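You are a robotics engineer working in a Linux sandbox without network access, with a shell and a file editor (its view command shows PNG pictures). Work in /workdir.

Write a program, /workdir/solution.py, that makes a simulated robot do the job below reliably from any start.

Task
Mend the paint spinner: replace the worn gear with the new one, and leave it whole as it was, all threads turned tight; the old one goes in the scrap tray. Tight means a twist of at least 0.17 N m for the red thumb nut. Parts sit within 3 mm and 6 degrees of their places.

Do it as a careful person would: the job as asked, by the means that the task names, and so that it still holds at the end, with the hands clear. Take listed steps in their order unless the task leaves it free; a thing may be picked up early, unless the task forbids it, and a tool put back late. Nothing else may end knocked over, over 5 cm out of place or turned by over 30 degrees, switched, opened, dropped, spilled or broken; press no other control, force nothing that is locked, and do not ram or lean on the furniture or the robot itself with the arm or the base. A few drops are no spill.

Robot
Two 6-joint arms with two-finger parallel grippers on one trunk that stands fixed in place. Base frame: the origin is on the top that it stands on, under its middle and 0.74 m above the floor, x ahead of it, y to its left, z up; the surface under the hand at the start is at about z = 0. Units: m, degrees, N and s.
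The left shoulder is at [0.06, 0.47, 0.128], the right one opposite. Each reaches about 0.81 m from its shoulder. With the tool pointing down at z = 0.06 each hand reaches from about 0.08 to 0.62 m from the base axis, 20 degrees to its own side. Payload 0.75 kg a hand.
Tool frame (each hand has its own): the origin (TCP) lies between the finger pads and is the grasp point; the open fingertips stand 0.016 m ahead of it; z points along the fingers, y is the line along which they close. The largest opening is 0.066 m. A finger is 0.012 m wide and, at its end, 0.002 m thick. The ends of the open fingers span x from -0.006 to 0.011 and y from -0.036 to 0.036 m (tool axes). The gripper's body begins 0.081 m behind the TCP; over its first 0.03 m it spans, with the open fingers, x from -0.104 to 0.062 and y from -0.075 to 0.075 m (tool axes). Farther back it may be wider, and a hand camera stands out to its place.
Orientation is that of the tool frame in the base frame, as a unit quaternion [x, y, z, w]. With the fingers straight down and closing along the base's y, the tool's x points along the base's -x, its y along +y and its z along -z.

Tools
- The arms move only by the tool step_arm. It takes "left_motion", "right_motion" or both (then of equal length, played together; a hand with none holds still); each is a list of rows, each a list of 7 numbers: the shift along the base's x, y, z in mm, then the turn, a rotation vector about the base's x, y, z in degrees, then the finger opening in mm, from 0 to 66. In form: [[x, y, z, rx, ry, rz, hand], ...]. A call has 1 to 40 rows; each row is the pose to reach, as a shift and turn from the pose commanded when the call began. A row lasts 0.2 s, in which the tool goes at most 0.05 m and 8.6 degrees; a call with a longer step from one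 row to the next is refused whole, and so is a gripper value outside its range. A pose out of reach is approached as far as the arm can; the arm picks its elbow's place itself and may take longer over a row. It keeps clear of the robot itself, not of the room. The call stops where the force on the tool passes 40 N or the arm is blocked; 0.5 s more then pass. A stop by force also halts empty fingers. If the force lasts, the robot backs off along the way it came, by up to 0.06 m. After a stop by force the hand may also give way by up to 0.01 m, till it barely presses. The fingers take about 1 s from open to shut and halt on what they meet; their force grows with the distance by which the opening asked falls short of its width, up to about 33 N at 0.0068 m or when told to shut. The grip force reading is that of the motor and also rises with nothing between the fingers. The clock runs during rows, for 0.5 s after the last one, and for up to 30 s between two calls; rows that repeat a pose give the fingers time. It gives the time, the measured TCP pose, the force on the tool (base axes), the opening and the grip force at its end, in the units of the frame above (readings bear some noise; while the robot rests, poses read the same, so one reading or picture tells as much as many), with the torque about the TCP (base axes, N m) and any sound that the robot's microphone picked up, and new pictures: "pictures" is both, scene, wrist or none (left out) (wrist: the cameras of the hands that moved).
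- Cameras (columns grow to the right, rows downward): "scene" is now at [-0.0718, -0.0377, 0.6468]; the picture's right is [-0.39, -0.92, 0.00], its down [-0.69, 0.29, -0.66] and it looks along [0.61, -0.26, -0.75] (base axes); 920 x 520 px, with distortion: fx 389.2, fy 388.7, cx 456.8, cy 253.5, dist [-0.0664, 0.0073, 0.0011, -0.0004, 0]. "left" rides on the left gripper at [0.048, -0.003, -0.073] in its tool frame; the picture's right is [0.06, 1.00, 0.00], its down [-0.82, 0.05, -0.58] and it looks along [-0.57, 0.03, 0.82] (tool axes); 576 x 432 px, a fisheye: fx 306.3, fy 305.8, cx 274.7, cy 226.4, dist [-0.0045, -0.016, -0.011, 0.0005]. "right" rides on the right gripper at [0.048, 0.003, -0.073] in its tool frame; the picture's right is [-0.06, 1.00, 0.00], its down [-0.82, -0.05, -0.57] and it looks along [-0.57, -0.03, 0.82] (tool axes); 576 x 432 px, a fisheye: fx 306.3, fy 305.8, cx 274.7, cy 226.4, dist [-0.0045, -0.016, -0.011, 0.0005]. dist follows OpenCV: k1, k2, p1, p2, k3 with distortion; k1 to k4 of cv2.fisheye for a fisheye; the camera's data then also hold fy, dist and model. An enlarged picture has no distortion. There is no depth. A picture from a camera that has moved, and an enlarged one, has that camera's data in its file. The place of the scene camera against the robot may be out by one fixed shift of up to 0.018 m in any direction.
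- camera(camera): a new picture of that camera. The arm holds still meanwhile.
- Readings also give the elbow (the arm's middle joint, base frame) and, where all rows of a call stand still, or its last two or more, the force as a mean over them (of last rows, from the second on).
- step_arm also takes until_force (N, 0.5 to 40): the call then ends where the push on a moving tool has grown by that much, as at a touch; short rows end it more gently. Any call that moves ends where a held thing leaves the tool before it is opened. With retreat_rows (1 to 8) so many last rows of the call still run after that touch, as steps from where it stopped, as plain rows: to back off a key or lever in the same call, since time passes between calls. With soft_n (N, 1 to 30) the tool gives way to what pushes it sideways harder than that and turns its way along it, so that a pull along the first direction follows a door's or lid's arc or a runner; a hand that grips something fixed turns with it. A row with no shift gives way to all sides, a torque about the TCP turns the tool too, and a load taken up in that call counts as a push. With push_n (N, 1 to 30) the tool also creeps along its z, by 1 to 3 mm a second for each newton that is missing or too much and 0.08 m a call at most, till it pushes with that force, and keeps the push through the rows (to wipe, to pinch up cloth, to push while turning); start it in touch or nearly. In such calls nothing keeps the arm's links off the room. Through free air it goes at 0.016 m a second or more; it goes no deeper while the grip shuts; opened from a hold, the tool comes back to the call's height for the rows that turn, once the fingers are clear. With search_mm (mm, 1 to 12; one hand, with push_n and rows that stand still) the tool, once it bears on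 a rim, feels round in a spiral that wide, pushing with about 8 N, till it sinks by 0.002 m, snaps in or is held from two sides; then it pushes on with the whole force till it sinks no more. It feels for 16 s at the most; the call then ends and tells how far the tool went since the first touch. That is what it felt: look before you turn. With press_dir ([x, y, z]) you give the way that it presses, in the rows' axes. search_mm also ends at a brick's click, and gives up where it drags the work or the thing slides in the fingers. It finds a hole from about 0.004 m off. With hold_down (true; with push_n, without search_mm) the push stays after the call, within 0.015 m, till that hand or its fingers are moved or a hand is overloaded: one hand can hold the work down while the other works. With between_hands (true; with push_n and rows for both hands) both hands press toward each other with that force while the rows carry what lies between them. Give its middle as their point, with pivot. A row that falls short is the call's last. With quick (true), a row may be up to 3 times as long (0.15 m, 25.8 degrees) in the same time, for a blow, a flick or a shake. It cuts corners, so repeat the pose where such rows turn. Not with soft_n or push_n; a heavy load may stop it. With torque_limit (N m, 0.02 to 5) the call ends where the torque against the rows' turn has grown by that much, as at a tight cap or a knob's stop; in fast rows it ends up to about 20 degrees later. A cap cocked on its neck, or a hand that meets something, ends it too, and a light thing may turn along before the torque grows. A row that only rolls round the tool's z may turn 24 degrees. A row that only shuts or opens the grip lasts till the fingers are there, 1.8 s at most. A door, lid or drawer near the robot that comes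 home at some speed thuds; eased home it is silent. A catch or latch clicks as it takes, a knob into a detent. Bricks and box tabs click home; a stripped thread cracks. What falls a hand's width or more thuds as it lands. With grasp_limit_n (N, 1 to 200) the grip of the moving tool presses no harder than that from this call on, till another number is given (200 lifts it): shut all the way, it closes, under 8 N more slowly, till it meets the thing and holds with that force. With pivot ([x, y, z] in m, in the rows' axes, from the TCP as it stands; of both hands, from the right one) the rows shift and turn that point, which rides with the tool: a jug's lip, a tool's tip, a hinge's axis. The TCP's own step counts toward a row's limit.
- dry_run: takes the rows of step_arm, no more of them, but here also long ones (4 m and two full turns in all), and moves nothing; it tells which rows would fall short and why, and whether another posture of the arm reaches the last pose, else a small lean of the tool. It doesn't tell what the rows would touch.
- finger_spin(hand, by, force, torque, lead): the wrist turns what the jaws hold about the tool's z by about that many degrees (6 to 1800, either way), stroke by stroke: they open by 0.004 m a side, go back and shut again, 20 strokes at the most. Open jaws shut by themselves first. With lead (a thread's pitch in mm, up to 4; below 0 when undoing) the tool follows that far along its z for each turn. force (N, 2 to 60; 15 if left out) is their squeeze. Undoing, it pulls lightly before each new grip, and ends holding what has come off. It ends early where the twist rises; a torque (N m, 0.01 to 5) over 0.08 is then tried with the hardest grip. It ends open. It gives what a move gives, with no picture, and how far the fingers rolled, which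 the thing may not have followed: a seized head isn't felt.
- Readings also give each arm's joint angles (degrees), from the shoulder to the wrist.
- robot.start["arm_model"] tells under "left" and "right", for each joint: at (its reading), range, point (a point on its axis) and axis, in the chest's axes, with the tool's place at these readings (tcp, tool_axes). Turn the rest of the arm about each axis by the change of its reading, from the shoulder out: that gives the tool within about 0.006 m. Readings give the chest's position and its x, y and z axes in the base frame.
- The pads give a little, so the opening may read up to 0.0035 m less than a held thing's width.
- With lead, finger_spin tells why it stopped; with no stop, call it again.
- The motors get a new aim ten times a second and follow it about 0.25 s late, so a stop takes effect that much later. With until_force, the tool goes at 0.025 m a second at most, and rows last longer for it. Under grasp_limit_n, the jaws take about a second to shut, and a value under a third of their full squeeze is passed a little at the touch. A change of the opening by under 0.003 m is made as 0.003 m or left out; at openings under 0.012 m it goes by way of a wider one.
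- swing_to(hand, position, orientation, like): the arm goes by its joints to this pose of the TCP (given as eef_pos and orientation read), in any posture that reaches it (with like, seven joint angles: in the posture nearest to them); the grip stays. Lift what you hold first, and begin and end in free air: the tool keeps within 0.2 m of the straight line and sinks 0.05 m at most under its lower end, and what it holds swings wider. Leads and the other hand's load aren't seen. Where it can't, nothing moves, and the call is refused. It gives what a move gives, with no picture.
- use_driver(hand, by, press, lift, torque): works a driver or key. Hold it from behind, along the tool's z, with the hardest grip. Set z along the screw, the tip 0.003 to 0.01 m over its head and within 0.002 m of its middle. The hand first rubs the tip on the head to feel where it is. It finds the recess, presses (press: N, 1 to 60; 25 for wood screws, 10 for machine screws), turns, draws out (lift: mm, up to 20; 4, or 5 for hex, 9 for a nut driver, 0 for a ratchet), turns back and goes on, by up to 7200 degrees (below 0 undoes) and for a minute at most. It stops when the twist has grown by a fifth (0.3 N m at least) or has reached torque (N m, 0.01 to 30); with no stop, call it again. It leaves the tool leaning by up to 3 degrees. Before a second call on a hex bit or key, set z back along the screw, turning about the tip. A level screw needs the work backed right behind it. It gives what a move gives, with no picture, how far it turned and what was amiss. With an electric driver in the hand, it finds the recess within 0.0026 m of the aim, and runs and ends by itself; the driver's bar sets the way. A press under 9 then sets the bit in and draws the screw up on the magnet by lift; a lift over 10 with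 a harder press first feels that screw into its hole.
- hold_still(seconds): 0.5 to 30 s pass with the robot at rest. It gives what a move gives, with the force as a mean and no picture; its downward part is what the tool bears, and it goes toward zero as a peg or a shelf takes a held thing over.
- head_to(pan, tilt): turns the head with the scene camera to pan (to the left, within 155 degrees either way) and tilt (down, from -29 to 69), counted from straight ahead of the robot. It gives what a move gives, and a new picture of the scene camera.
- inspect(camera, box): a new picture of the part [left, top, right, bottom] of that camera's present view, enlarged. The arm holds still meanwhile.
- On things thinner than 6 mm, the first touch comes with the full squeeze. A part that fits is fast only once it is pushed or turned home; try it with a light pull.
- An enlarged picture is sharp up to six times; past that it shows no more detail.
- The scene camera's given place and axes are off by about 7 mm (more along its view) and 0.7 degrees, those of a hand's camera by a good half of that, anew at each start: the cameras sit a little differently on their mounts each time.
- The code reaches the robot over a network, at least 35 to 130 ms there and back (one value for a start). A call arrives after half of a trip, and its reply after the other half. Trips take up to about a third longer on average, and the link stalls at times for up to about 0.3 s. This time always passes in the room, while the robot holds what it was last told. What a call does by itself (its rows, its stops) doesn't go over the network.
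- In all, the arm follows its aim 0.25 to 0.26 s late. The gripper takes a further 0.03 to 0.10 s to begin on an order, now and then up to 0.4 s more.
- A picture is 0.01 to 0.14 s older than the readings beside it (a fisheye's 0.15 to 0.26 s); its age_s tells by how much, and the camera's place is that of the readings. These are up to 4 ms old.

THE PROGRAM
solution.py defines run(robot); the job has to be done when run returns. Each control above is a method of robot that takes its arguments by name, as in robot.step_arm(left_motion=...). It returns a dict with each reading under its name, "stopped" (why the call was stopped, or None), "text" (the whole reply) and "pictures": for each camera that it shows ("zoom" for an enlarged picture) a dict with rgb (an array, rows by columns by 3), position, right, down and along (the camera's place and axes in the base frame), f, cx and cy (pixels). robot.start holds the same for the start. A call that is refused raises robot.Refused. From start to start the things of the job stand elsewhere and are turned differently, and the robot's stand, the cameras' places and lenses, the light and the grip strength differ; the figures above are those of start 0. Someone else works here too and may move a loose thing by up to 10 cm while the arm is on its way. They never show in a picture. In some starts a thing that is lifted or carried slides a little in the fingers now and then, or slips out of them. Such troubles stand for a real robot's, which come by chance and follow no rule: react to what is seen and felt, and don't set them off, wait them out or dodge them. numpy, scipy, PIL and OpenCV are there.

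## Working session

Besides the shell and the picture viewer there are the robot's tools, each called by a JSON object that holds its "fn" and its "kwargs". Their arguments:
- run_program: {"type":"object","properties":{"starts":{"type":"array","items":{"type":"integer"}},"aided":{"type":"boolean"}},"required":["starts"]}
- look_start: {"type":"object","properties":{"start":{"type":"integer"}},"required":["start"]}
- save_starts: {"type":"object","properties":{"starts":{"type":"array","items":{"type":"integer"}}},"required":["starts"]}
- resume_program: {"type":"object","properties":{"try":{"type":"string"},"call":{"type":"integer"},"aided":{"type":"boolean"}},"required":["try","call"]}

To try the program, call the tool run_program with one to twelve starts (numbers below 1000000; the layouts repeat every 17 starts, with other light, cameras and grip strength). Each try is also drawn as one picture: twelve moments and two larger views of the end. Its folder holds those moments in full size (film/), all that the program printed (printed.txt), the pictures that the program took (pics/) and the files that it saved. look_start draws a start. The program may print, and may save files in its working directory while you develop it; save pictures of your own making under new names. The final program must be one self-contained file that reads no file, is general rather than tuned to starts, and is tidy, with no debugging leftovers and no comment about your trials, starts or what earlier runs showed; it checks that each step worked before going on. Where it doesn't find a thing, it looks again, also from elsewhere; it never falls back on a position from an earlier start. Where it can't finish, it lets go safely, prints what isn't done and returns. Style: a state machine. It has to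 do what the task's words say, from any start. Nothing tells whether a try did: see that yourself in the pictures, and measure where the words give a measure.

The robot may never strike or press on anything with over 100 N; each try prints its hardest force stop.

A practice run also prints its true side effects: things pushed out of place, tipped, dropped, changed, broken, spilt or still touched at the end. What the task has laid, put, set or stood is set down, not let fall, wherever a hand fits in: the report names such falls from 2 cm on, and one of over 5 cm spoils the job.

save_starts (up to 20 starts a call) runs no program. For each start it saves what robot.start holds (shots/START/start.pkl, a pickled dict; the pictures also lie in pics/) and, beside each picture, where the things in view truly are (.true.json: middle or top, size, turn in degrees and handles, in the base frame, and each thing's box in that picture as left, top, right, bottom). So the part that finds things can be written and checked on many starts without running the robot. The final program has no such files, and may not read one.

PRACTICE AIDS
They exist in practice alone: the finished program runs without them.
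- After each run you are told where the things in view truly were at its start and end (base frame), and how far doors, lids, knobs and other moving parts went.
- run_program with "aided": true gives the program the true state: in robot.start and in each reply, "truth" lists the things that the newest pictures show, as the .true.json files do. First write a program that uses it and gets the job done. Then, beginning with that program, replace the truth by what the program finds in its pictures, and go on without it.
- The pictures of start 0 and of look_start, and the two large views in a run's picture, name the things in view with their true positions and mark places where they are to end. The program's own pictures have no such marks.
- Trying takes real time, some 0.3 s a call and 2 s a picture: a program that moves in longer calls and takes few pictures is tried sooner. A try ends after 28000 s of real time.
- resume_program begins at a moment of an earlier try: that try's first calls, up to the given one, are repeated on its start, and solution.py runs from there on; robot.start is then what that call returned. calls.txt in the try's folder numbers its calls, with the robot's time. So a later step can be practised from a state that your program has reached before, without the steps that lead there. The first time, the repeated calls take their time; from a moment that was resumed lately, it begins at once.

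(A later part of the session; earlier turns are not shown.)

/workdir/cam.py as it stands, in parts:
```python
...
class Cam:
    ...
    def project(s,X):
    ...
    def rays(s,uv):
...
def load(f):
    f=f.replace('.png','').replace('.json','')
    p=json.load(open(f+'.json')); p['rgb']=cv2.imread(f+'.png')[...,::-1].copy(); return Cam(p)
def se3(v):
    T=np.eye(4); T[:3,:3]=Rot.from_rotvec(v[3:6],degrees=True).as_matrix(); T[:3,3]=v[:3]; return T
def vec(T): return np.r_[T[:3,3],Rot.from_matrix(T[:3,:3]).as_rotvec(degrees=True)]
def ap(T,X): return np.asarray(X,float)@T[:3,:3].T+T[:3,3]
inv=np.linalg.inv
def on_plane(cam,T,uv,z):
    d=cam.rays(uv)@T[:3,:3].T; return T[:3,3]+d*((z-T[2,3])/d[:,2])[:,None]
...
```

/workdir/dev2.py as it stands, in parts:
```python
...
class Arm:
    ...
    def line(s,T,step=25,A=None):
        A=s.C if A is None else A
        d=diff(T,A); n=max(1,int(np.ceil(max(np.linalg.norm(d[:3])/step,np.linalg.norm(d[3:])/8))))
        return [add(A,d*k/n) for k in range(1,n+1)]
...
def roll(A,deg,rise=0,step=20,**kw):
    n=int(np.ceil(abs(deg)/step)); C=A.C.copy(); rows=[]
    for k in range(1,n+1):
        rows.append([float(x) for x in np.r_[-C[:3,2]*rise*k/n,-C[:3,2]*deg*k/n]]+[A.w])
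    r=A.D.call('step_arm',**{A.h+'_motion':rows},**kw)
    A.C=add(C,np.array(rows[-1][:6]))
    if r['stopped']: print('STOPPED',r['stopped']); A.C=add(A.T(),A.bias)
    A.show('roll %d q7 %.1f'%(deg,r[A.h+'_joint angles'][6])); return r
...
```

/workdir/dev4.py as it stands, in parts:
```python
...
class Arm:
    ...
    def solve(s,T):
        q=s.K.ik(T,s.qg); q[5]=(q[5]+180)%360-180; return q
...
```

View /workdir/view/s.png

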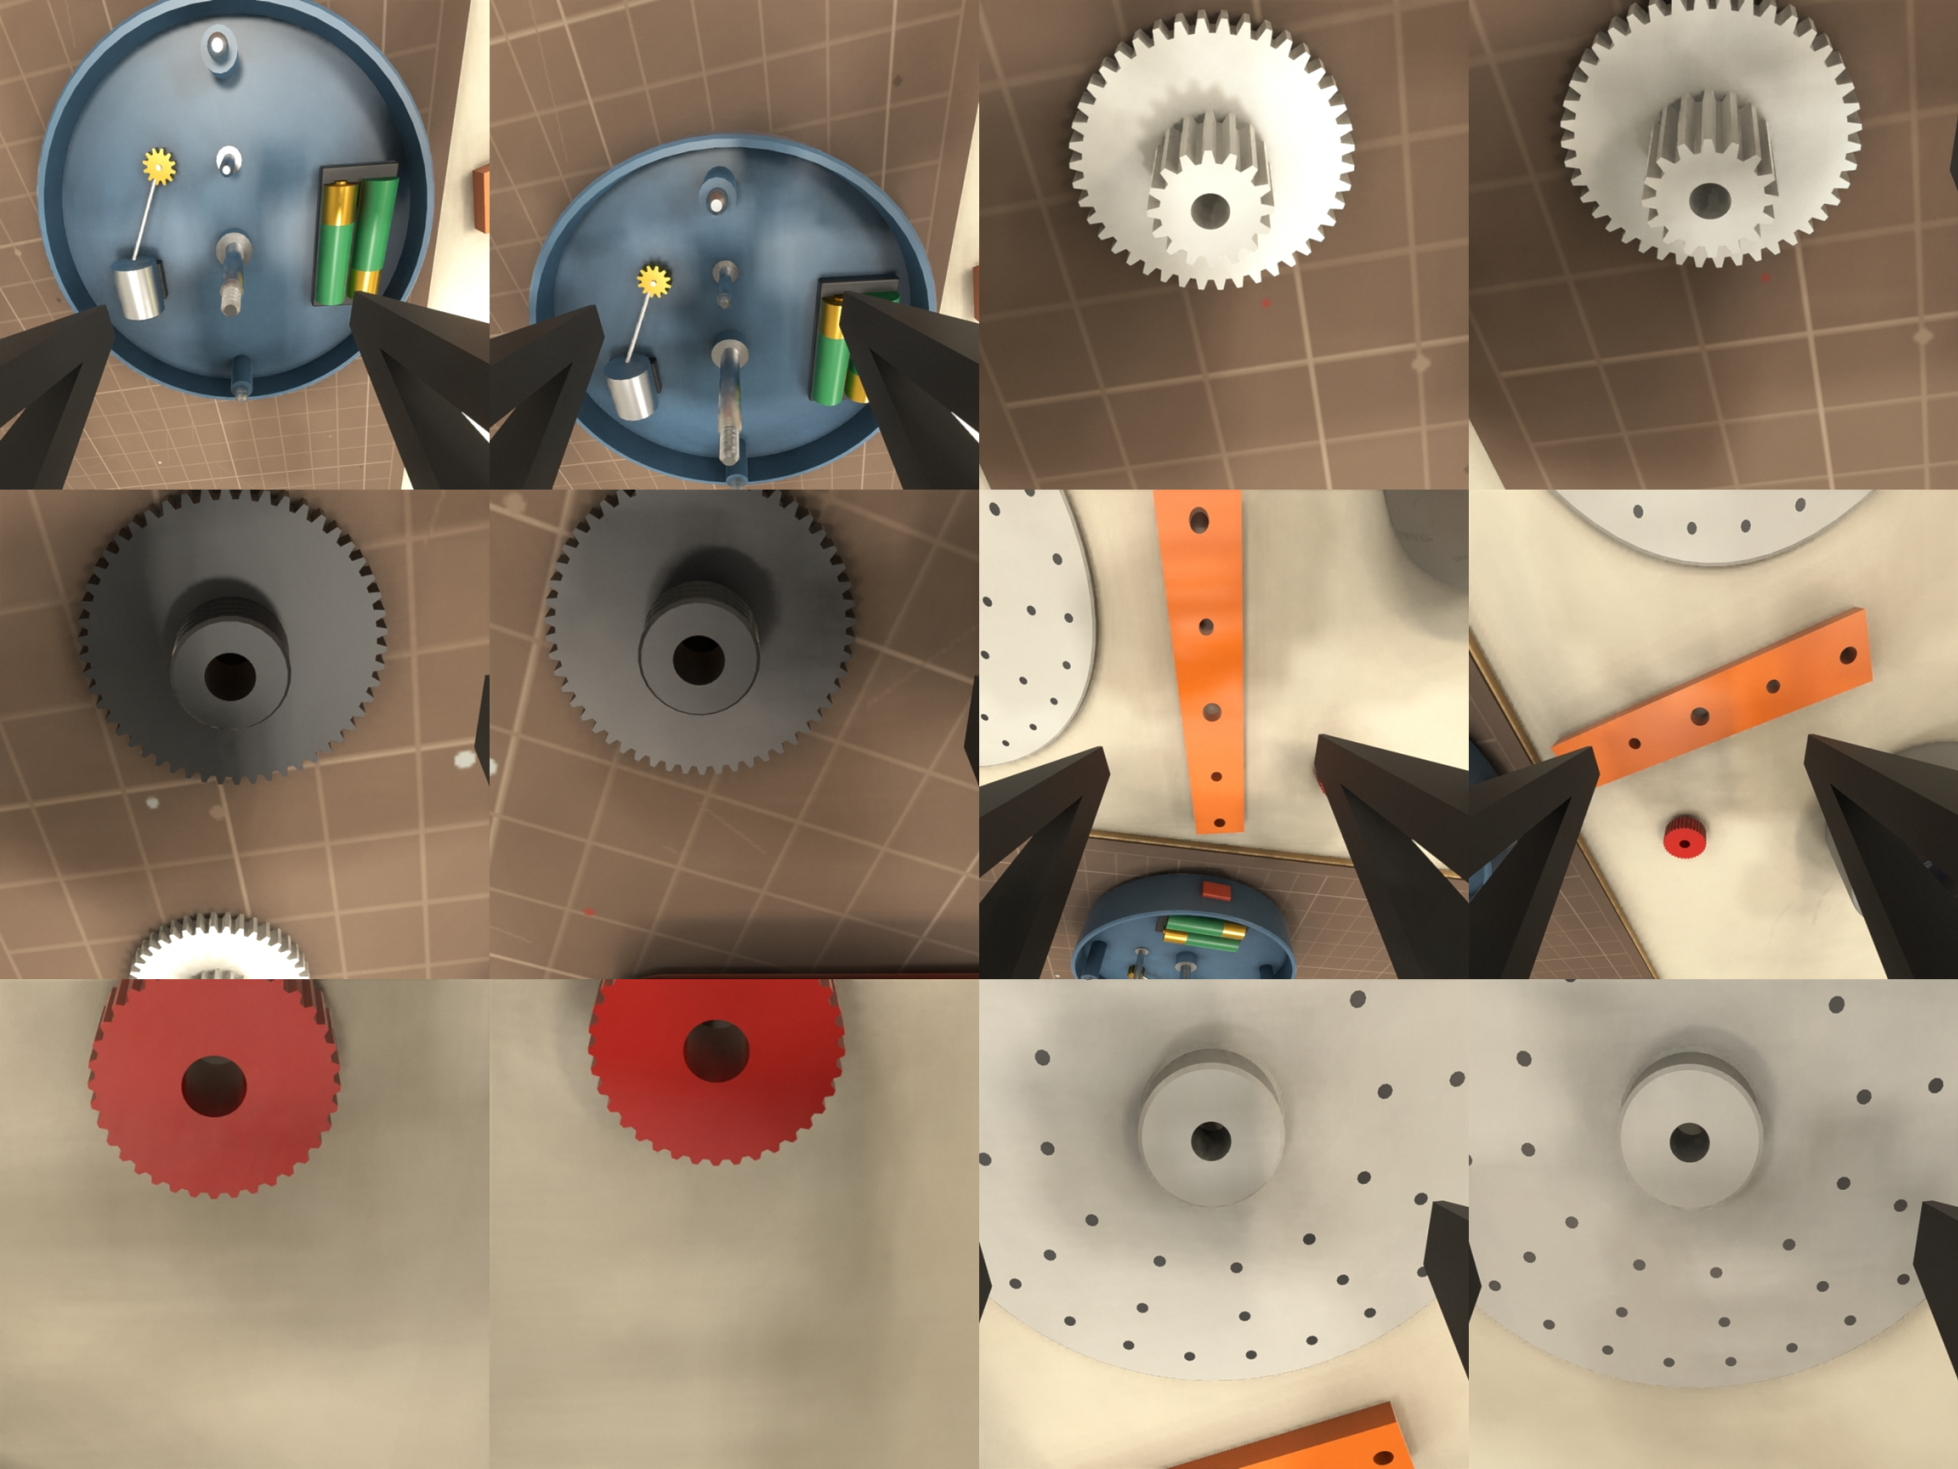

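```bash
cd /workdir; cat > vis0.py <<'E'
from cam import *
from kin import *
import pickle
np.set_printoptions(precision=2,suppress=True,linewidth=170)
def circle(r,z,c=(0,0),n=None,wall=0):
    n=n or int(np.clip(r*5,16,200)); a=np.arange(n)*2*np.pi/n
    N=np.stack([np.cos(a),np.sin(a),0*a],-1)
    return np.c_[N*r+[c[0],c[1],z],N,np.full(n,wall)]
def outline(pts,z,step=1.5,wall=0):
    pts=np.array(pts,float); out=[]
    for a,b in zip(pts,np.roll(pts,-1,0)):
        L=np.linalg.norm(b-a); n=max(1,int(round(L/step))); t=(b-a)/L
        for k in range(n): out.append([*(a+(b-a)*(k+.5)/n),z,t[1],-t[0],0,wall])
    return np.array(out)
def teeth(n,tip,root,wt,wr,z,ph=0,c=(0,0)):
    pts=[]
    for k in range(n):
        a=2*np.pi*k/n+np.radians(ph)
        for r,w in((root,-wr),(tip,-wt),(tip,wt),(root,wr)):
            pts.append([c[0]+r*np.cos(a+w/2/r),c[1]+r*np.sin(a+w/2/r)])
    return outline(pts,z,9)
def proj(cam,T,M):
    """T: model->camera"""
    P=ap(T,M[:,:3]); N=M[:,3:6]@T[:3,:3].T; D=np.cross(T[:3,2],N)
    u=cam.project(P); t=cam.project(P+.05*D)-u; n=np.stack([t[:,1],-t[:,0]],-1); n/=np.linalg.norm(n,axis=1)[:,None]
    h,w=cam.rgb.shape[:2]
    ok=(P[:,2]>10)&(u[:,0]>4)&(u[:,1]>4)&(u[:,0]<w-5)&(u[:,1]<h-5)&((M[:,6]==0)|(M[:,6]*(N*P).sum(1)<-.15*np.linalg.norm(P,axis=1)))
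    return u,n,ok
def edges(cam,u,n,reach):
    if not hasattr(cam,'sm'): cam.sm=cv2.GaussianBlur(cam.rgb.astype(np.float32),(0,0),0.8)
    s=np.arange(-reach-1,reach+1.01,.5); xy=(u[:,None]+n[:,None]*s[None,:,None]).astype(np.float32)
    v=cv2.remap(cam.sm,xy[...,0],xy[...,1],cv2.INTER_CUBIC,borderMode=cv2.BORDER_REPLICATE)
    g=np.linalg.norm(v[:,2:]-v[:,:-2],axis=2); s=s[1:-1]
    pk=(g[:,1:-1]>=g[:,2:])&(g[:,1:-1]>g[:,:-2])
    sc=pk*g[:,1:-1]*np.exp(-s[1:-1]**2/reach**2); j=sc.argmax(1)+1; i=np.arange(len(u))
    a,b,c=g[i,j-1],g[i,j],g[i,j+1]
    off=s[j]+.25*(a-c)/np.minimum(a-2*b+c,-1e-6)*(sc.max(1)>0)
    return off,(sc.max(1)>0)*b*b/(b*b+36)
def draw(cam,T,M,k=2,col=(0,255,0),im=None):
    im=cv2.resize(cam.rgb[...,::-1],None,fx=k,fy=k,interpolation=cv2.INTER_CUBIC) if im is None else im
    u,n,ok=proj(cam,T,M)
    for p in u[ok]: cv2.circle(im,tuple(int(x) for x in ((p+.5)*k-.5)*16),16,col,-1,cv2.LINE_AA,4)
    return im
def rect(cam,T,z,half,res,c=(0,0)):
    g=np.arange(-half,half,res); X,Y=np.meshgrid(g+c[0],-g+c[1])
    u=cam.project(ap(T,np.stack([X,Y,0*X+z],-1))).astype(np.float32)
    return cv2.remap(cam.rgb,u[...,0],u[...,1],cv2.INTER_CUBIC)[...,::-1].copy()
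def bundle(cams,Ts,model,g0,gs,prior,reaches=(10,6,4,3,2,2),quiet=False):
    """Ts: model->world guesses, one for each picture"""
    g=np.array(g0,float); V=np.zeros((len(cams),6)); m=len(g)
    for reach in reaches:
        obs=[]
        for cam,T,v in zip(cams,Ts,V):
            u,n,ok=proj(cam,inv(cam.T)@T@se3(v),model(g)); off,w=edges(cam,u,n,reach); ok&=w>0
            obs.append((ok,(u+n*off[:,None])[ok],n[ok],w[ok]))
        def f(x):
            M=model(x[:m]); r=[]
            for k,(cam,T,(ok,u,n,w)) in enumerate(zip(cams,Ts,obs)):
                e=((cam.project(ap(inv(cam.T)@T@se3(x[m+6*k:m+6*k+6]),M[ok,:3]))-u)*n).sum(1); s=reach/5
                r.append(np.sqrt(w)*np.sign(e)*s*np.sqrt(np.log1p((e/s)**2))); r.append(x[m+6*k:m+6*k+6]/prior)
            return np.concatenate(r+[(x[:m]-g0)/gs])
        r=least_squares(f,np.r_[g,V.ravel()],max_nfev=15); g=r.x[:m]; V=r.x[m:].reshape(-1,6)
    if not quiet: print('geom',g,'rms',np.sqrt(np.mean(r.fun**2)))
    return g,[T@se3(v) for T,v in zip(Ts,V)]
def mk(d):
    c=Cam.__new__(Cam); c.__dict__.update(d); return c
O=[(n,T,mk(a),mk(b)) for n,T,a,b in pickle.load(open('runs/016_start0/out.pkl','rb'))]
E
cat > g1.py <<'E'
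from vis0 import *
B=se3([296.5,-79,2,0,0,-99.5])
cams=[o[3] for o in O[:5]]
model=lambda g:np.vstack([circle(80,g[0]),circle(g[1],g[0]),circle(7,32,n=30),circle(4.5,25,(33,0),n=24),circle(5.5,48,(63,0),n=24),circle(5.5,48,(-63,0),n=24)])
g,Ts=bundle(cams,[B]*5,model,[38,77],[3,1],np.array([3,3,3,1,1,2]),(16,12,8,6,4,3))
for T in Ts: print(vec(T))
cv2.imwrite('view/s.png',np.hstack([draw(cams[i],inv(cams[i].T)@Ts[i],model(g),k=1.6) for i in(1,2)]))
E
python g1.py
```

```text
geom [35.43 80.  ] rms 0.303172182402404
[ 297.33  -78.45   -1.54   -0.8     0.74 -100.17]
[ 296.62  -77.06   -1.39   -1.21    0.36 -100.38]
[295.22 -77.22  -1.5   -1.03  -0.19 -99.31]
[294.53 -78.48  -1.51  -0.59  -0.24 -97.72]
[299.33 -75.56  -0.34  -1.24   0.45 -99.91]
```

View /workdir/view/s.png

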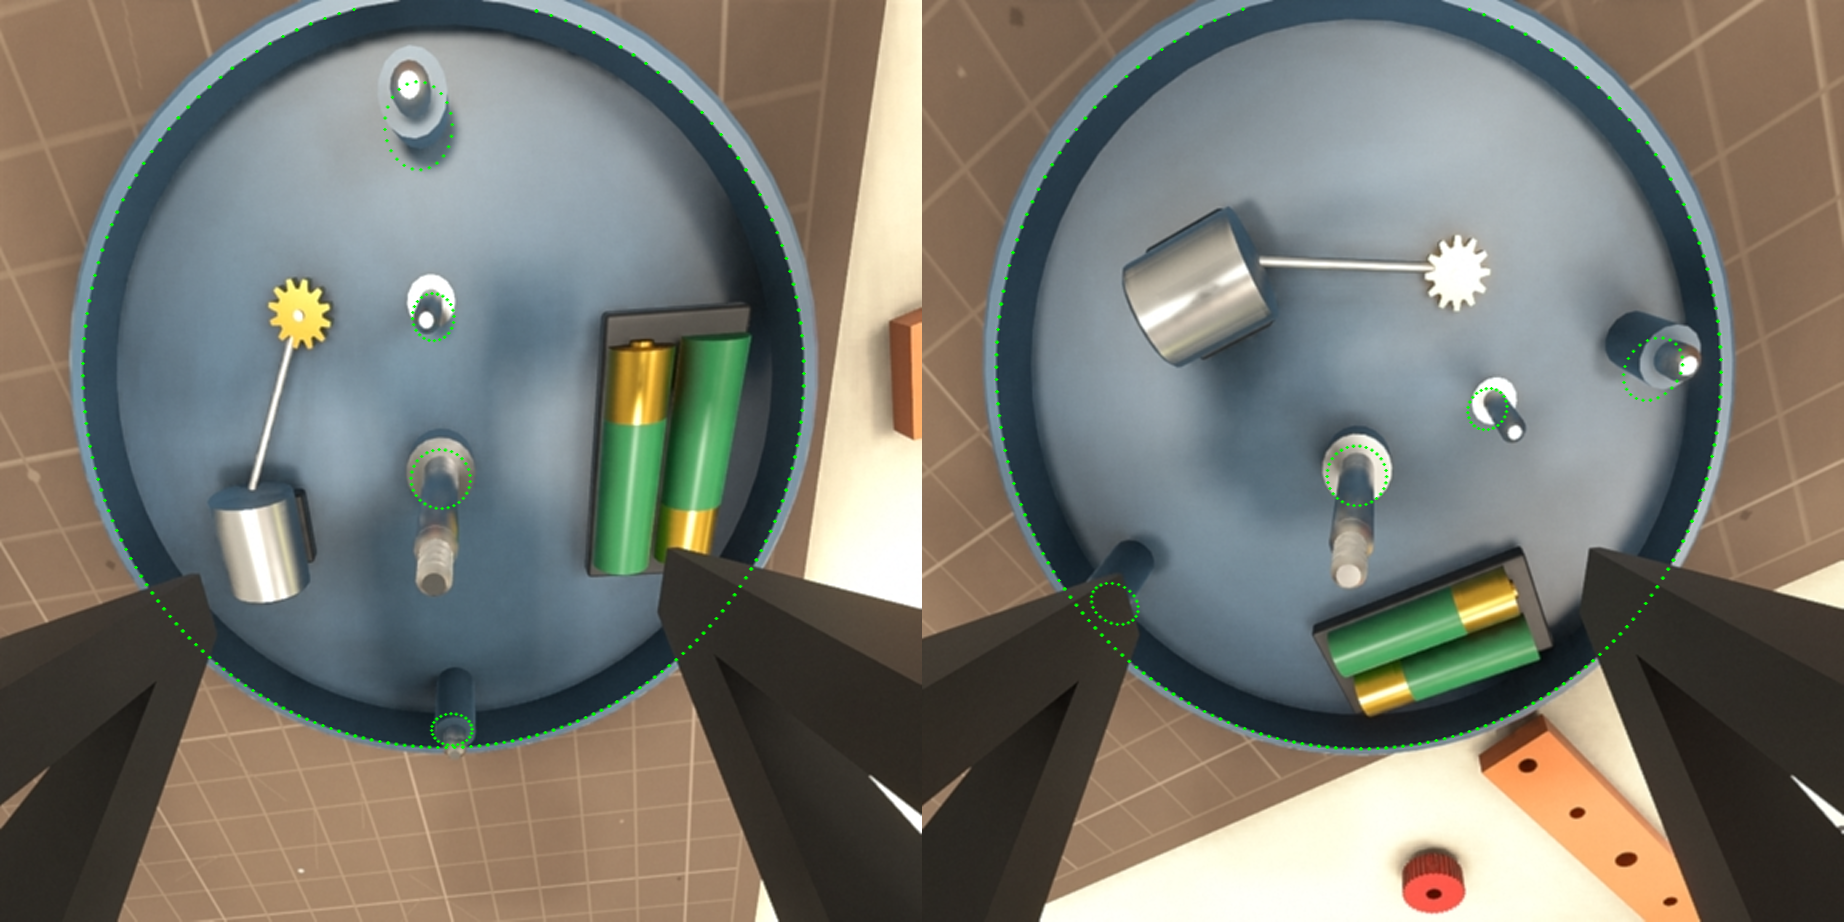

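```bash
cd /workdir; python - <<'E'
s=open('vis0.py').read()
s=s.replace("def circle(r,z,c=(0,0),n=None,wall=0):","ANY=(0,0,0);LIGHT=(.58,.58,.58);DARK=(-.58,-.58,-.58);BLUE=(-.7,0,.7);WARM=(.7,0,-.7);RED=(.8,-.4,-.4);GREEN=(-.7,.7,0)\ndef circle(r,z,tone=ANY,c=(0,0),n=None,wall=0):")
s=s.replace("N,np.full(n,wall)]","N,np.full(n,wall),np.tile(tone,(n,1))]")
s=s.replace("def outline(pts,z,step=1.5,wall=0):","def outline(pts,z,tone=ANY,step=1.5,wall=0):").replace("0,wall])","0,wall,*tone])")
s=s.replace("z,ph=0,c=(0,0)):","z,tone=ANY,ph=0,c=(0,0),wall=0):").replace("outline(pts,z,9)","outline(pts,z,tone,9,wall)")
s=s.replace("def edges(cam,u,n,reach):","def edges(cam,u,n,tone,reach):")
s=s.replace("    g=np.linalg.norm(v[:,2:]-v[:,:-2],axis=2); s=s[1:-1]","    d=v[:,:-2]-v[:,2:]; g=np.where(tone.any(1)[:,None],np.maximum((d*tone[:,None]).sum(2),0),np.linalg.norm(d,axis=2)); s=s[1:-1]")
s=s.replace("edges(cam,u,n,reach); ok&=","edges(cam,u,n,model(g)[:,7:],reach); ok&=")
s=s.replace("    return u,n,ok","    n*=np.sign(((cam.project(P+.05*N)-u)*n).sum(1))[:,None]\n    return u,n,ok")
open('vis0.py','w').write(s)
E
cat > g1.py <<'E'
from vis0 import *
B=se3([296.5,-79,2,0,0,-99.5])
def tri(a,b):
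    A=np.zeros((3,3));y=np.zeros(3)
    for cam,u in((O[1][3],np.array(a)/1.6),(O[2][3],(np.array(b)-[922,0])/1.6)):
        d=cam.T[:3,:3]@cam.rays(u)[0]; P=np.eye(3)-np.outer(d,d); A+=P; y+=P@cam.T[:3,3]
    return ap(inv(B),np.linalg.solve(A,y))
for n,a,b in (('post tip',(409,84),(1688,365)),('post top',(413,92),(1669,356)),('pin tip',(426,320),(1515,432)),('washer',(431,299),(1494,400)),('spindle tip',(433,583),(1348,575)),('washer0',(440,471),(1357,467)),('pinion',(299,314),(1458,273)),('holder c1',(604,313),(1522,548)),('holder c2',(588,575),(1314,631)),('bat1 band',(638,424),(1452,601))):
    print(n,tri(a,b))
E
python g1.py
```

```text
post tip [64.36  0.13 54.63]
post top [64.65 -0.11 44.47]
pin tip [33.07  0.2  50.38]
washer [33.69 -0.38 20.27]
spindle tip [-1.64  1.02 86.31]
washer0 [-1.03  0.14 26.92]
pinion [33.58 27.36 27.06]
holder c1 [ 29.03 -37.06  23.26]
holder c2 [-30.66 -36.49  25.67]
bat1 band [  6.12 -46.46  20.72]
```

```bash
cd /workdir; cat > g1.py <<'E'
from vis0 import *
B=se3([296.5,-78,-1,0,0,-99.5])
cams=[o[3] for o in O[:5]]
def model(g):
    zr,ri,zf,r0,z0,x1,r1,z1,xp,rp,zp,rt,zt,rq,zq=g
    return np.vstack([circle(80,zr,BLUE),circle(ri,zr,DARK),circle(ri,zf,LIGHT,wall=-1),circle(r0,z0,WARM,n=30),circle(r1,z1,WARM,(x1,0),n=24),
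      circle(rp,zp,ANY,(xp,0),n=24),circle(rp,zp,ANY,(-xp,0),n=24),circle(rt,zt,LIGHT,(xp,0)),circle(rt,zt,LIGHT,(-xp,0)),circle(rq,zq,LIGHT,(x1,0)),circle(2,89,LIGHT)])
g0=np.array([39,77,24,7.5,31,33.5,4.5,24.5,65,6,48,1.5,57.5,1.3,53.5])
g,Ts=bundle(cams,[B]*5,model,g0,np.full(15,.01),np.array([3,3,3,1,1,2]),(12,8,6))
g,Ts=bundle(cams,Ts,model,g0,np.full(15,3),np.array([3,3,3,1,1,2]),(8,6,4,3,2,2))
for T in Ts: print(vec(T))
pickle.dump(Ts,open('baseT.pkl','wb'))
cv2.imwrite('view/s.png',np.hstack([draw(cams[i],inv(cams[i].T)@Ts[i],model(g),k=1.6) for i in(4,2)]))
E
python g1.py
```

```text
geom [39.04 77.01 23.96  7.51 31.   33.51  4.5  24.5  65.    5.98 48.    1.5  57.5   1.3  53.5 ] rms 0.8094140908090347
geom [39.08 77.23 22.31  8.08 31.31 34.09  5.05 24.33 65.21  5.5  47.38  1.56 56.61  1.28 52.46] rms 0.28448230653285833
[295.59 -78.69   0.07  -0.57   0.69 -99.65]
[296.13 -78.77   0.25  -1.16   0.56 -99.7 ]
[296.53 -78.26   0.09  -1.21   0.02 -99.78]
[296.11 -78.06   0.06  -0.89  -0.22 -99.63]
[298.66 -78.49   0.17  -1.05   0.59 -99.77]
```

View /workdir/view/s.png

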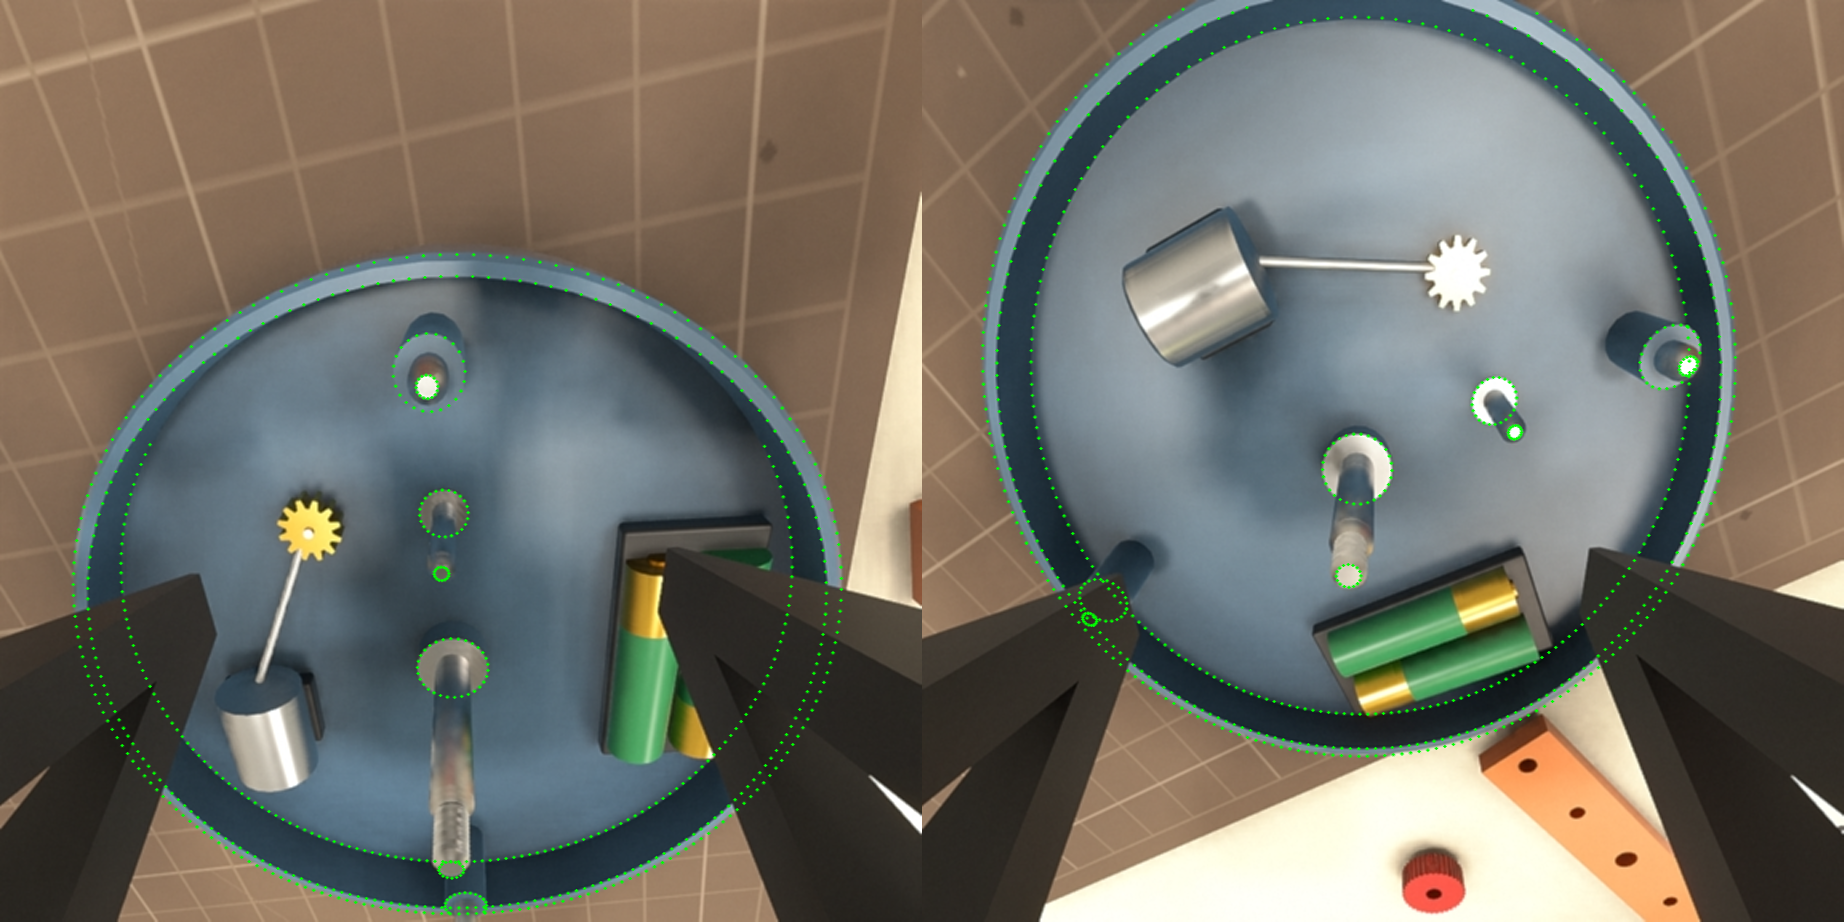

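```bash
cd /workdir; cat > g2.py <<'E'
from vis0 import *
Ts=pickle.load(open('baseT.pkl','rb'))
def R(i,T,z,half,c=(0,0)):
    cam=O[i][3]; im=rect(cam,inv(cam.T)@T,z,half,half/300,c)
    for k in range(-int(half//5),int(half//5)+1):
        p=int(300+k*5*300/half); cv2.line(im,(p,0),(p,8),(0,255,0)); cv2.line(im,(0,p),(8,p),(0,255,0))
    return im
def find(i,uv,z):
    cam=O[i][3]; p=on_plane(cam,cam.T,np.array(uv)/.85,z)[0]; print(p); return p
w=find(6,(1210-979,211),29); b=find(11,(230,677-490),23); n=find(17,(214,1086-979),14)
ims=[R(6,se3([*w[:2],0,0,0,0]),29,25),R(11,se3([*b[:2],0,0,0,0]),13,30),R(17,se3([*n[:2],0,0,0,0]),14,15),R(1,Ts[1],28,40,(0,-50)),R(2,Ts[2],30,40,(10,35)),R(3,Ts[3],28,40,(0,-50))]
cv2.imwrite('view/s.png',np.vstack([np.hstack([i[:600,:600] for i in ims[k:k+3]]) for k in(0,3)]))
E
python g2.py
```

```text
[ 439.58 -136.58   29.  ]
[ 421.07 -219.83   23.  ]
[134.19 -15.69  14.  ]
```

View /workdir/view/s.png

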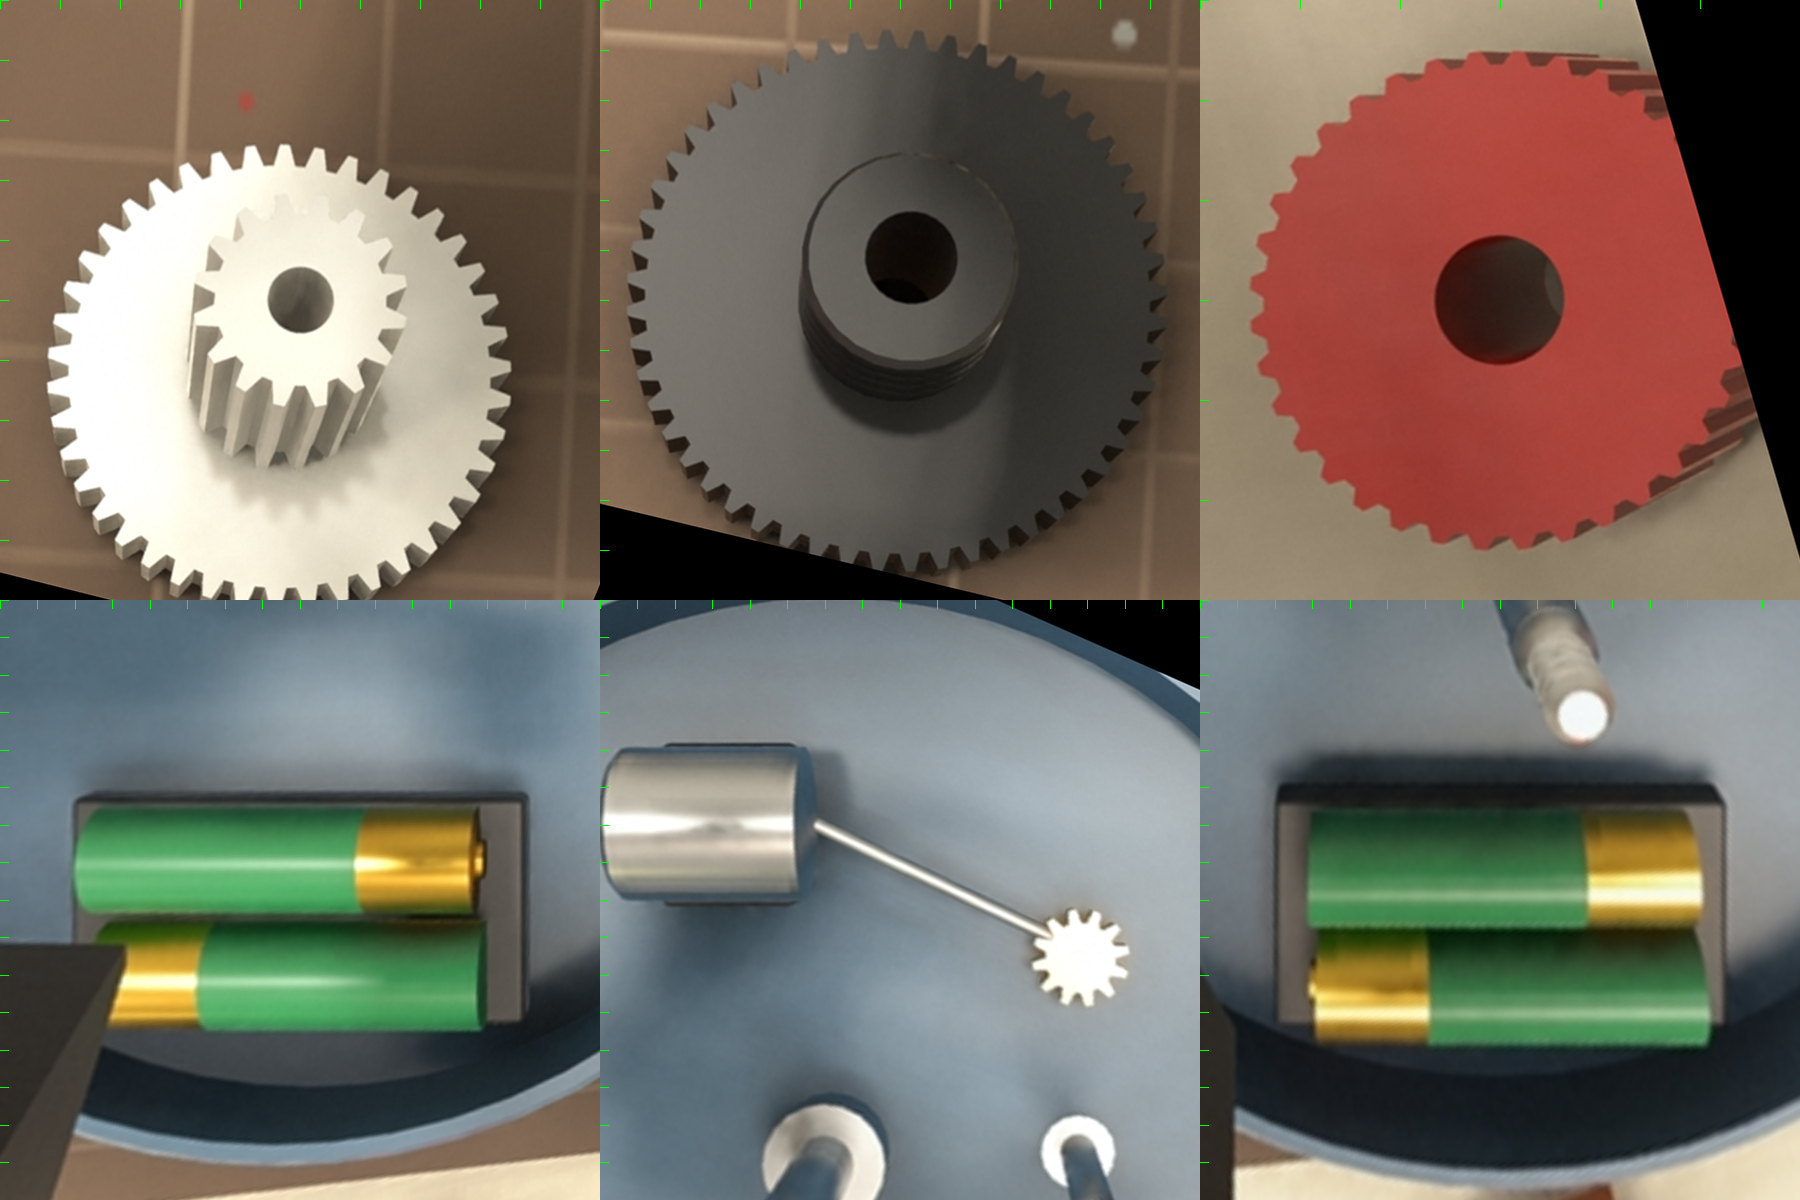

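```bash
cd /workdir; cat > g3.py <<'E'
from vis0 import *
import sys
def score(cam,T,M,reach=3):
    u,n,ok=proj(cam,inv(cam.T)@T,M); off,w=edges(cam,u,n,M[:,7:],reach); return (ok*w*np.exp(-off**2/4)).sum()/max(1,ok.sum())
def run(name,idx,p,base,model,g0,gs,per):
    cams=[O[i][3] for i in idx]; T=se3([*p,0,-.8,.3,0])
    g,Ts=bundle(cams,[T]*len(idx),lambda g:base,[0.],[1.],np.array([3,3,2,.3,.3,.1]),(24,16,10,6),True)
    Ts=[max((T@se3([0,0,0,0,0,a]) for a in np.arange(0,per,per/24)),key=lambda T:score(c,T,model(g0),6)) for c,T in zip(cams,Ts)]
    g,Ts=bundle(cams,Ts,model,g0,np.array(gs)*.01,np.array([3,3,3,1,1,2]),(8,6,4),True)
    g,Ts=bundle(cams,Ts,model,g0,np.array(gs),np.array([3,3,3,1,1,2]),(6,4,3,2,2))
    for c,T in zip(cams,Ts): print(name,vec(T)[:3],T[:2,2]*57.3,'%.2f'%score(c,T,model(g)))
    return draw(cams[1],inv(cams[1].T)@Ts[1],model(g),k=1.3)
ims=[]
m=lambda g:np.vstack([teeth(40,21,g[0],g[1],g[2],g[3],LIGHT),teeth(16,g[4],g[5],g[6],g[7],21+8,LIGHT,g[9]),circle(g[8],29,DARK,n=40)])
ims.append(run('white',[5,6,7,8,9],(439.6,-136.6),np.vstack([circle(2.7,29,DARK,n=60),circle(20,14,LIGHT,n=60)]),m,np.array([19,.8,2,14,9,7,.8,1.9,2.7,0]),[1,1,1,2,1,1,1,1,1,5],45))
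m=lambda g:np.vstack([teeth(52,27,g[0],g[1],g[2],g[3],ANY),circle(g[4],23,ANY),circle(g[5],23,DARK,n=40)])
ims.append(run('black',[10,11,12,13],(421,-219.8),np.vstack([circle(4.3,23,DARK,n=60),circle(26,13,ANY,n=60)]),m,np.array([25,.8,2,13,9.6,4.3]),[1,1,1,2,1,1],360/52))
m=lambda g:np.vstack([teeth(36,12.5,g[0],g[1],g[2],14,RED),circle(g[3],14,DARK,n=40)])
ims.append(run('nut',[17,18,19],(134.2,-15.7),np.vstack([circle(3.2,14,DARK,n=60),circle(12.2,14,RED,n=60)]),m,np.array([11.9,.6,1.4,3.2]),[1,1,1,1],10))
def m(g): return np.vstack([outline([(-73,-g[0]),(73,-g[0]),(73,g[0]),(-73,g[0])],10,WARM),circle(g[1],10,(-1,0,0)),*[circle(g[2],10,(-1,0,0),(s*g[3],0)) for s in(1,-1)],*[circle(g[4],10,(-1,0,0),(s*g[5],0)) for s in(1,-1)]])
cams=[O[i][3] for i in(14,15,16)]; g0=np.array([14,4.4,3,34,3.2,65])
g,Ts=bundle(cams,[se3([111,-89,0,0,0,-170])]*3,m,g0,np.full(6,.01),np.array([3,3,3,1,1,2]),(12,8,6)); g,Ts=bundle(cams,Ts,m,g0,np.full(6,1),np.array([3,3,3,1,1,2]),(6,4,3,2))
for T in Ts: print(vec(T))
ims.append(draw(cams[1],inv(cams[1].T)@Ts[1],m(g),k=1.3))
cv2.imwrite('view/s.png',np.vstack([np.hstack(ims[:2]),np.hstack(ims[2:])]))
E
python g3.py
```

```text
geom [19.01  0.89  2.05 14.3   8.96  7.16  0.9   1.99  2.74  0.58] rms 0.2913955727944206
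white [ 438.04 -137.9     0.74] [0.94 1.96] 0.65
white [ 439.9  -136.61    0.01] [-0.59  0.11] 0.56
white [ 438.99 -137.42    0.84] [1.35 3.17] 0.51
white [ 437.95 -136.5    -0.16] [1.1  1.78] 0.58
white [ 440.35 -136.84    0.11] [-0.35  0.42] 0.58
geom [25.2   0.73  1.92 12.65  9.76  4.38] rms 0.2298306666975716
black [ 419.62 -220.44    0.43] [ 0.56 -0.53] 0.63
black [ 421.02 -218.34   -3.63] [1.16 0.24] 0.46
black [ 419.34 -218.3    -3.9 ] [0.5  0.55] 0.49
black [ 418.27 -219.52   -3.82] [0.11 0.16] 0.52
geom [11.82  0.6   1.41  3.23] rms 0.14931083619515909
nut [134.11 -15.91  -0.08] [0.01 0.94] 0.87
nut [134.46 -16.44   0.11] [0.43 1.11] 0.91
nut [134.25 -17.48   0.09] [0.85 0.84] 0.90Traceback (most recent call last):
  File "/workdir/g3.py", line 22, in <module>
    g,Ts=bundle(cams,[se3([111,-89,0,0,0,-170])]*3,m,g0,np.full(6,.01),np.array([3,3,3,1,1,2]),(12,8,6)); g,Ts=bundle(cams,Ts,m,g0,np.full(6,1),np.array([3,3,3,1,1,2]),(6,4,3,2))
         ~~~~~~^^^^^^^^^^^^^^^^^^^^^^^^^^^^^^^^^^^^^^^^^^^^^^^^^^^^^^^^^^^^^^^^^^^^^^^^^^^^^^^^^^^^^^^^^
  File "/workdir/vis0.py", line 64, in bundle
    r=least_squares(f,np.r_[g,V.ravel()],max_nfev=15); g=r.x[:m]; V=r.x[m:].reshape(-1,6)
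    return func(*args, **kwargs)
    result = trf(vector_fun.fun, vector_fun.jac, x0, f0, J0, lb, ub, ftol, xtol,
                 gtol, max_nfev, x_scale, loss_function, tr_solver,
                 tr_options.copy(), verbose, callback=callback_wrapped)
    return trf_no_bounds(
        fun, jac, x0, f0, J0, ftol, xtol, gtol, max_nfev, x_scale,
        loss_function, tr_solver, tr_options, verbose, callback=callback)
    f_new = fun(x_new)
    self._update_fun()
    ~~~~~~~~~~~~~~~~^^
    self.f = self.fun_wrapped(xp_copy(self.x))
             ~~~~~~~~~~~~~~~~^^^^^^^^^^^^^^^^^
    return np.atleast_1d(self.fun(x))
                         ~~~~~~~~^^^
    return self.f(x, *self.args, **self.kwargs)
           ~~~~~~^^^^^^^^^^^^^^^^^^^^^^^^^^^^^^
  File "/workdir/vis0.py", line 61, in f
    e=((cam.project(ap(inv(cam.T)@T@se3(x[m+6*k:m+6*k+6]),M[ok,:3]))-u)*n).sum(1); s=reach/5
                                                          ~^^^^^^^
IndexError: boolean index did not match indexed array along axis 0; size of axis is 317 but size of corresponding boolean axis is 318
```

View /workdir/view/s.png

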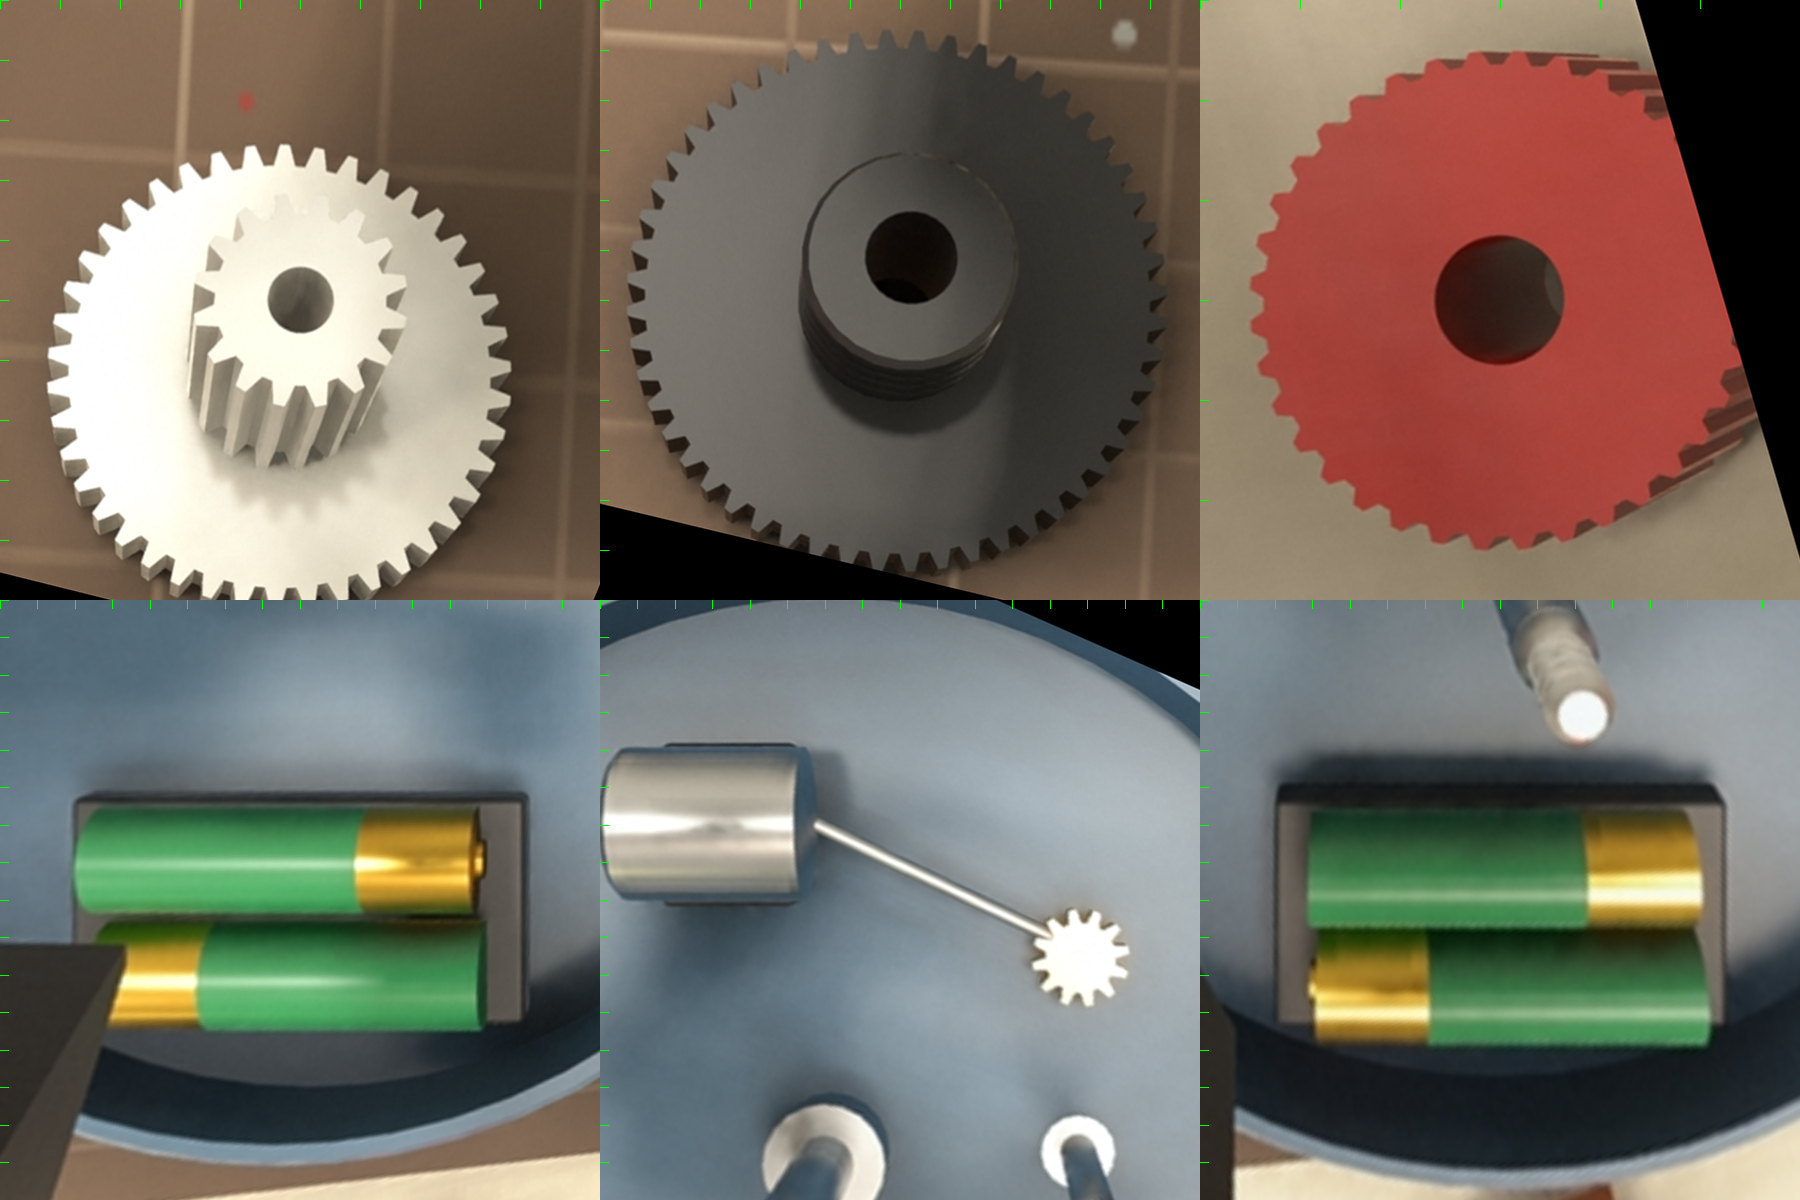

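```bash
cd /workdir; cat > g4.py <<'E'
from vis0 import *
def count(i,p,r,z):
    cam=O[i][3]; a=np.arange(2048)*2*np.pi/2048
    u=cam.project(ap(inv(cam.T),np.stack([p[0]+r*np.cos(a),p[1]+r*np.sin(a),z+0*a],-1))).astype(np.float32)
    v=cv2.remap(cam.rgb.astype(np.float32),u[None,:,0],u[None,:,1],cv2.INTER_LINEAR,borderMode=cv2.BORDER_REPLICATE)[0].sum(1)
    F=np.fft.rfft(v); k=np.argsort(-abs(F[10:80]))[:3]+10; print(i,k,abs(F[k])/2048,np.degrees(-np.angle(F[k[0]]))/k[0])
for i,p in((6,(439.7,-136.6)),(9,(440.3,-136.8))): count(i,p,20,14); count(i,p,8,29)
for i,p in((10,(419.6,-220.4)),(11,(421.1,-219.8))): count(i,p,26,13)
E
python g4.py
```

```text
6 [41 40 42] [52.97 41.26 27.6 ] 2.0310992729373094
6 [16 15 17] [69.7  38.69 23.12] 10.1817626953125
9 [41 40 42] [48.46 36.44 25.62] 2.1006075231040398
9 [16 15 47] [51.87 32.21 10.9 ] 10.11329174041748
10 [51 54 52] [14.11  8.15  5.82] -1.3454139559876686
11 [52 53 51] [30.16 23.26 21.81] 2.1173494779146633
```

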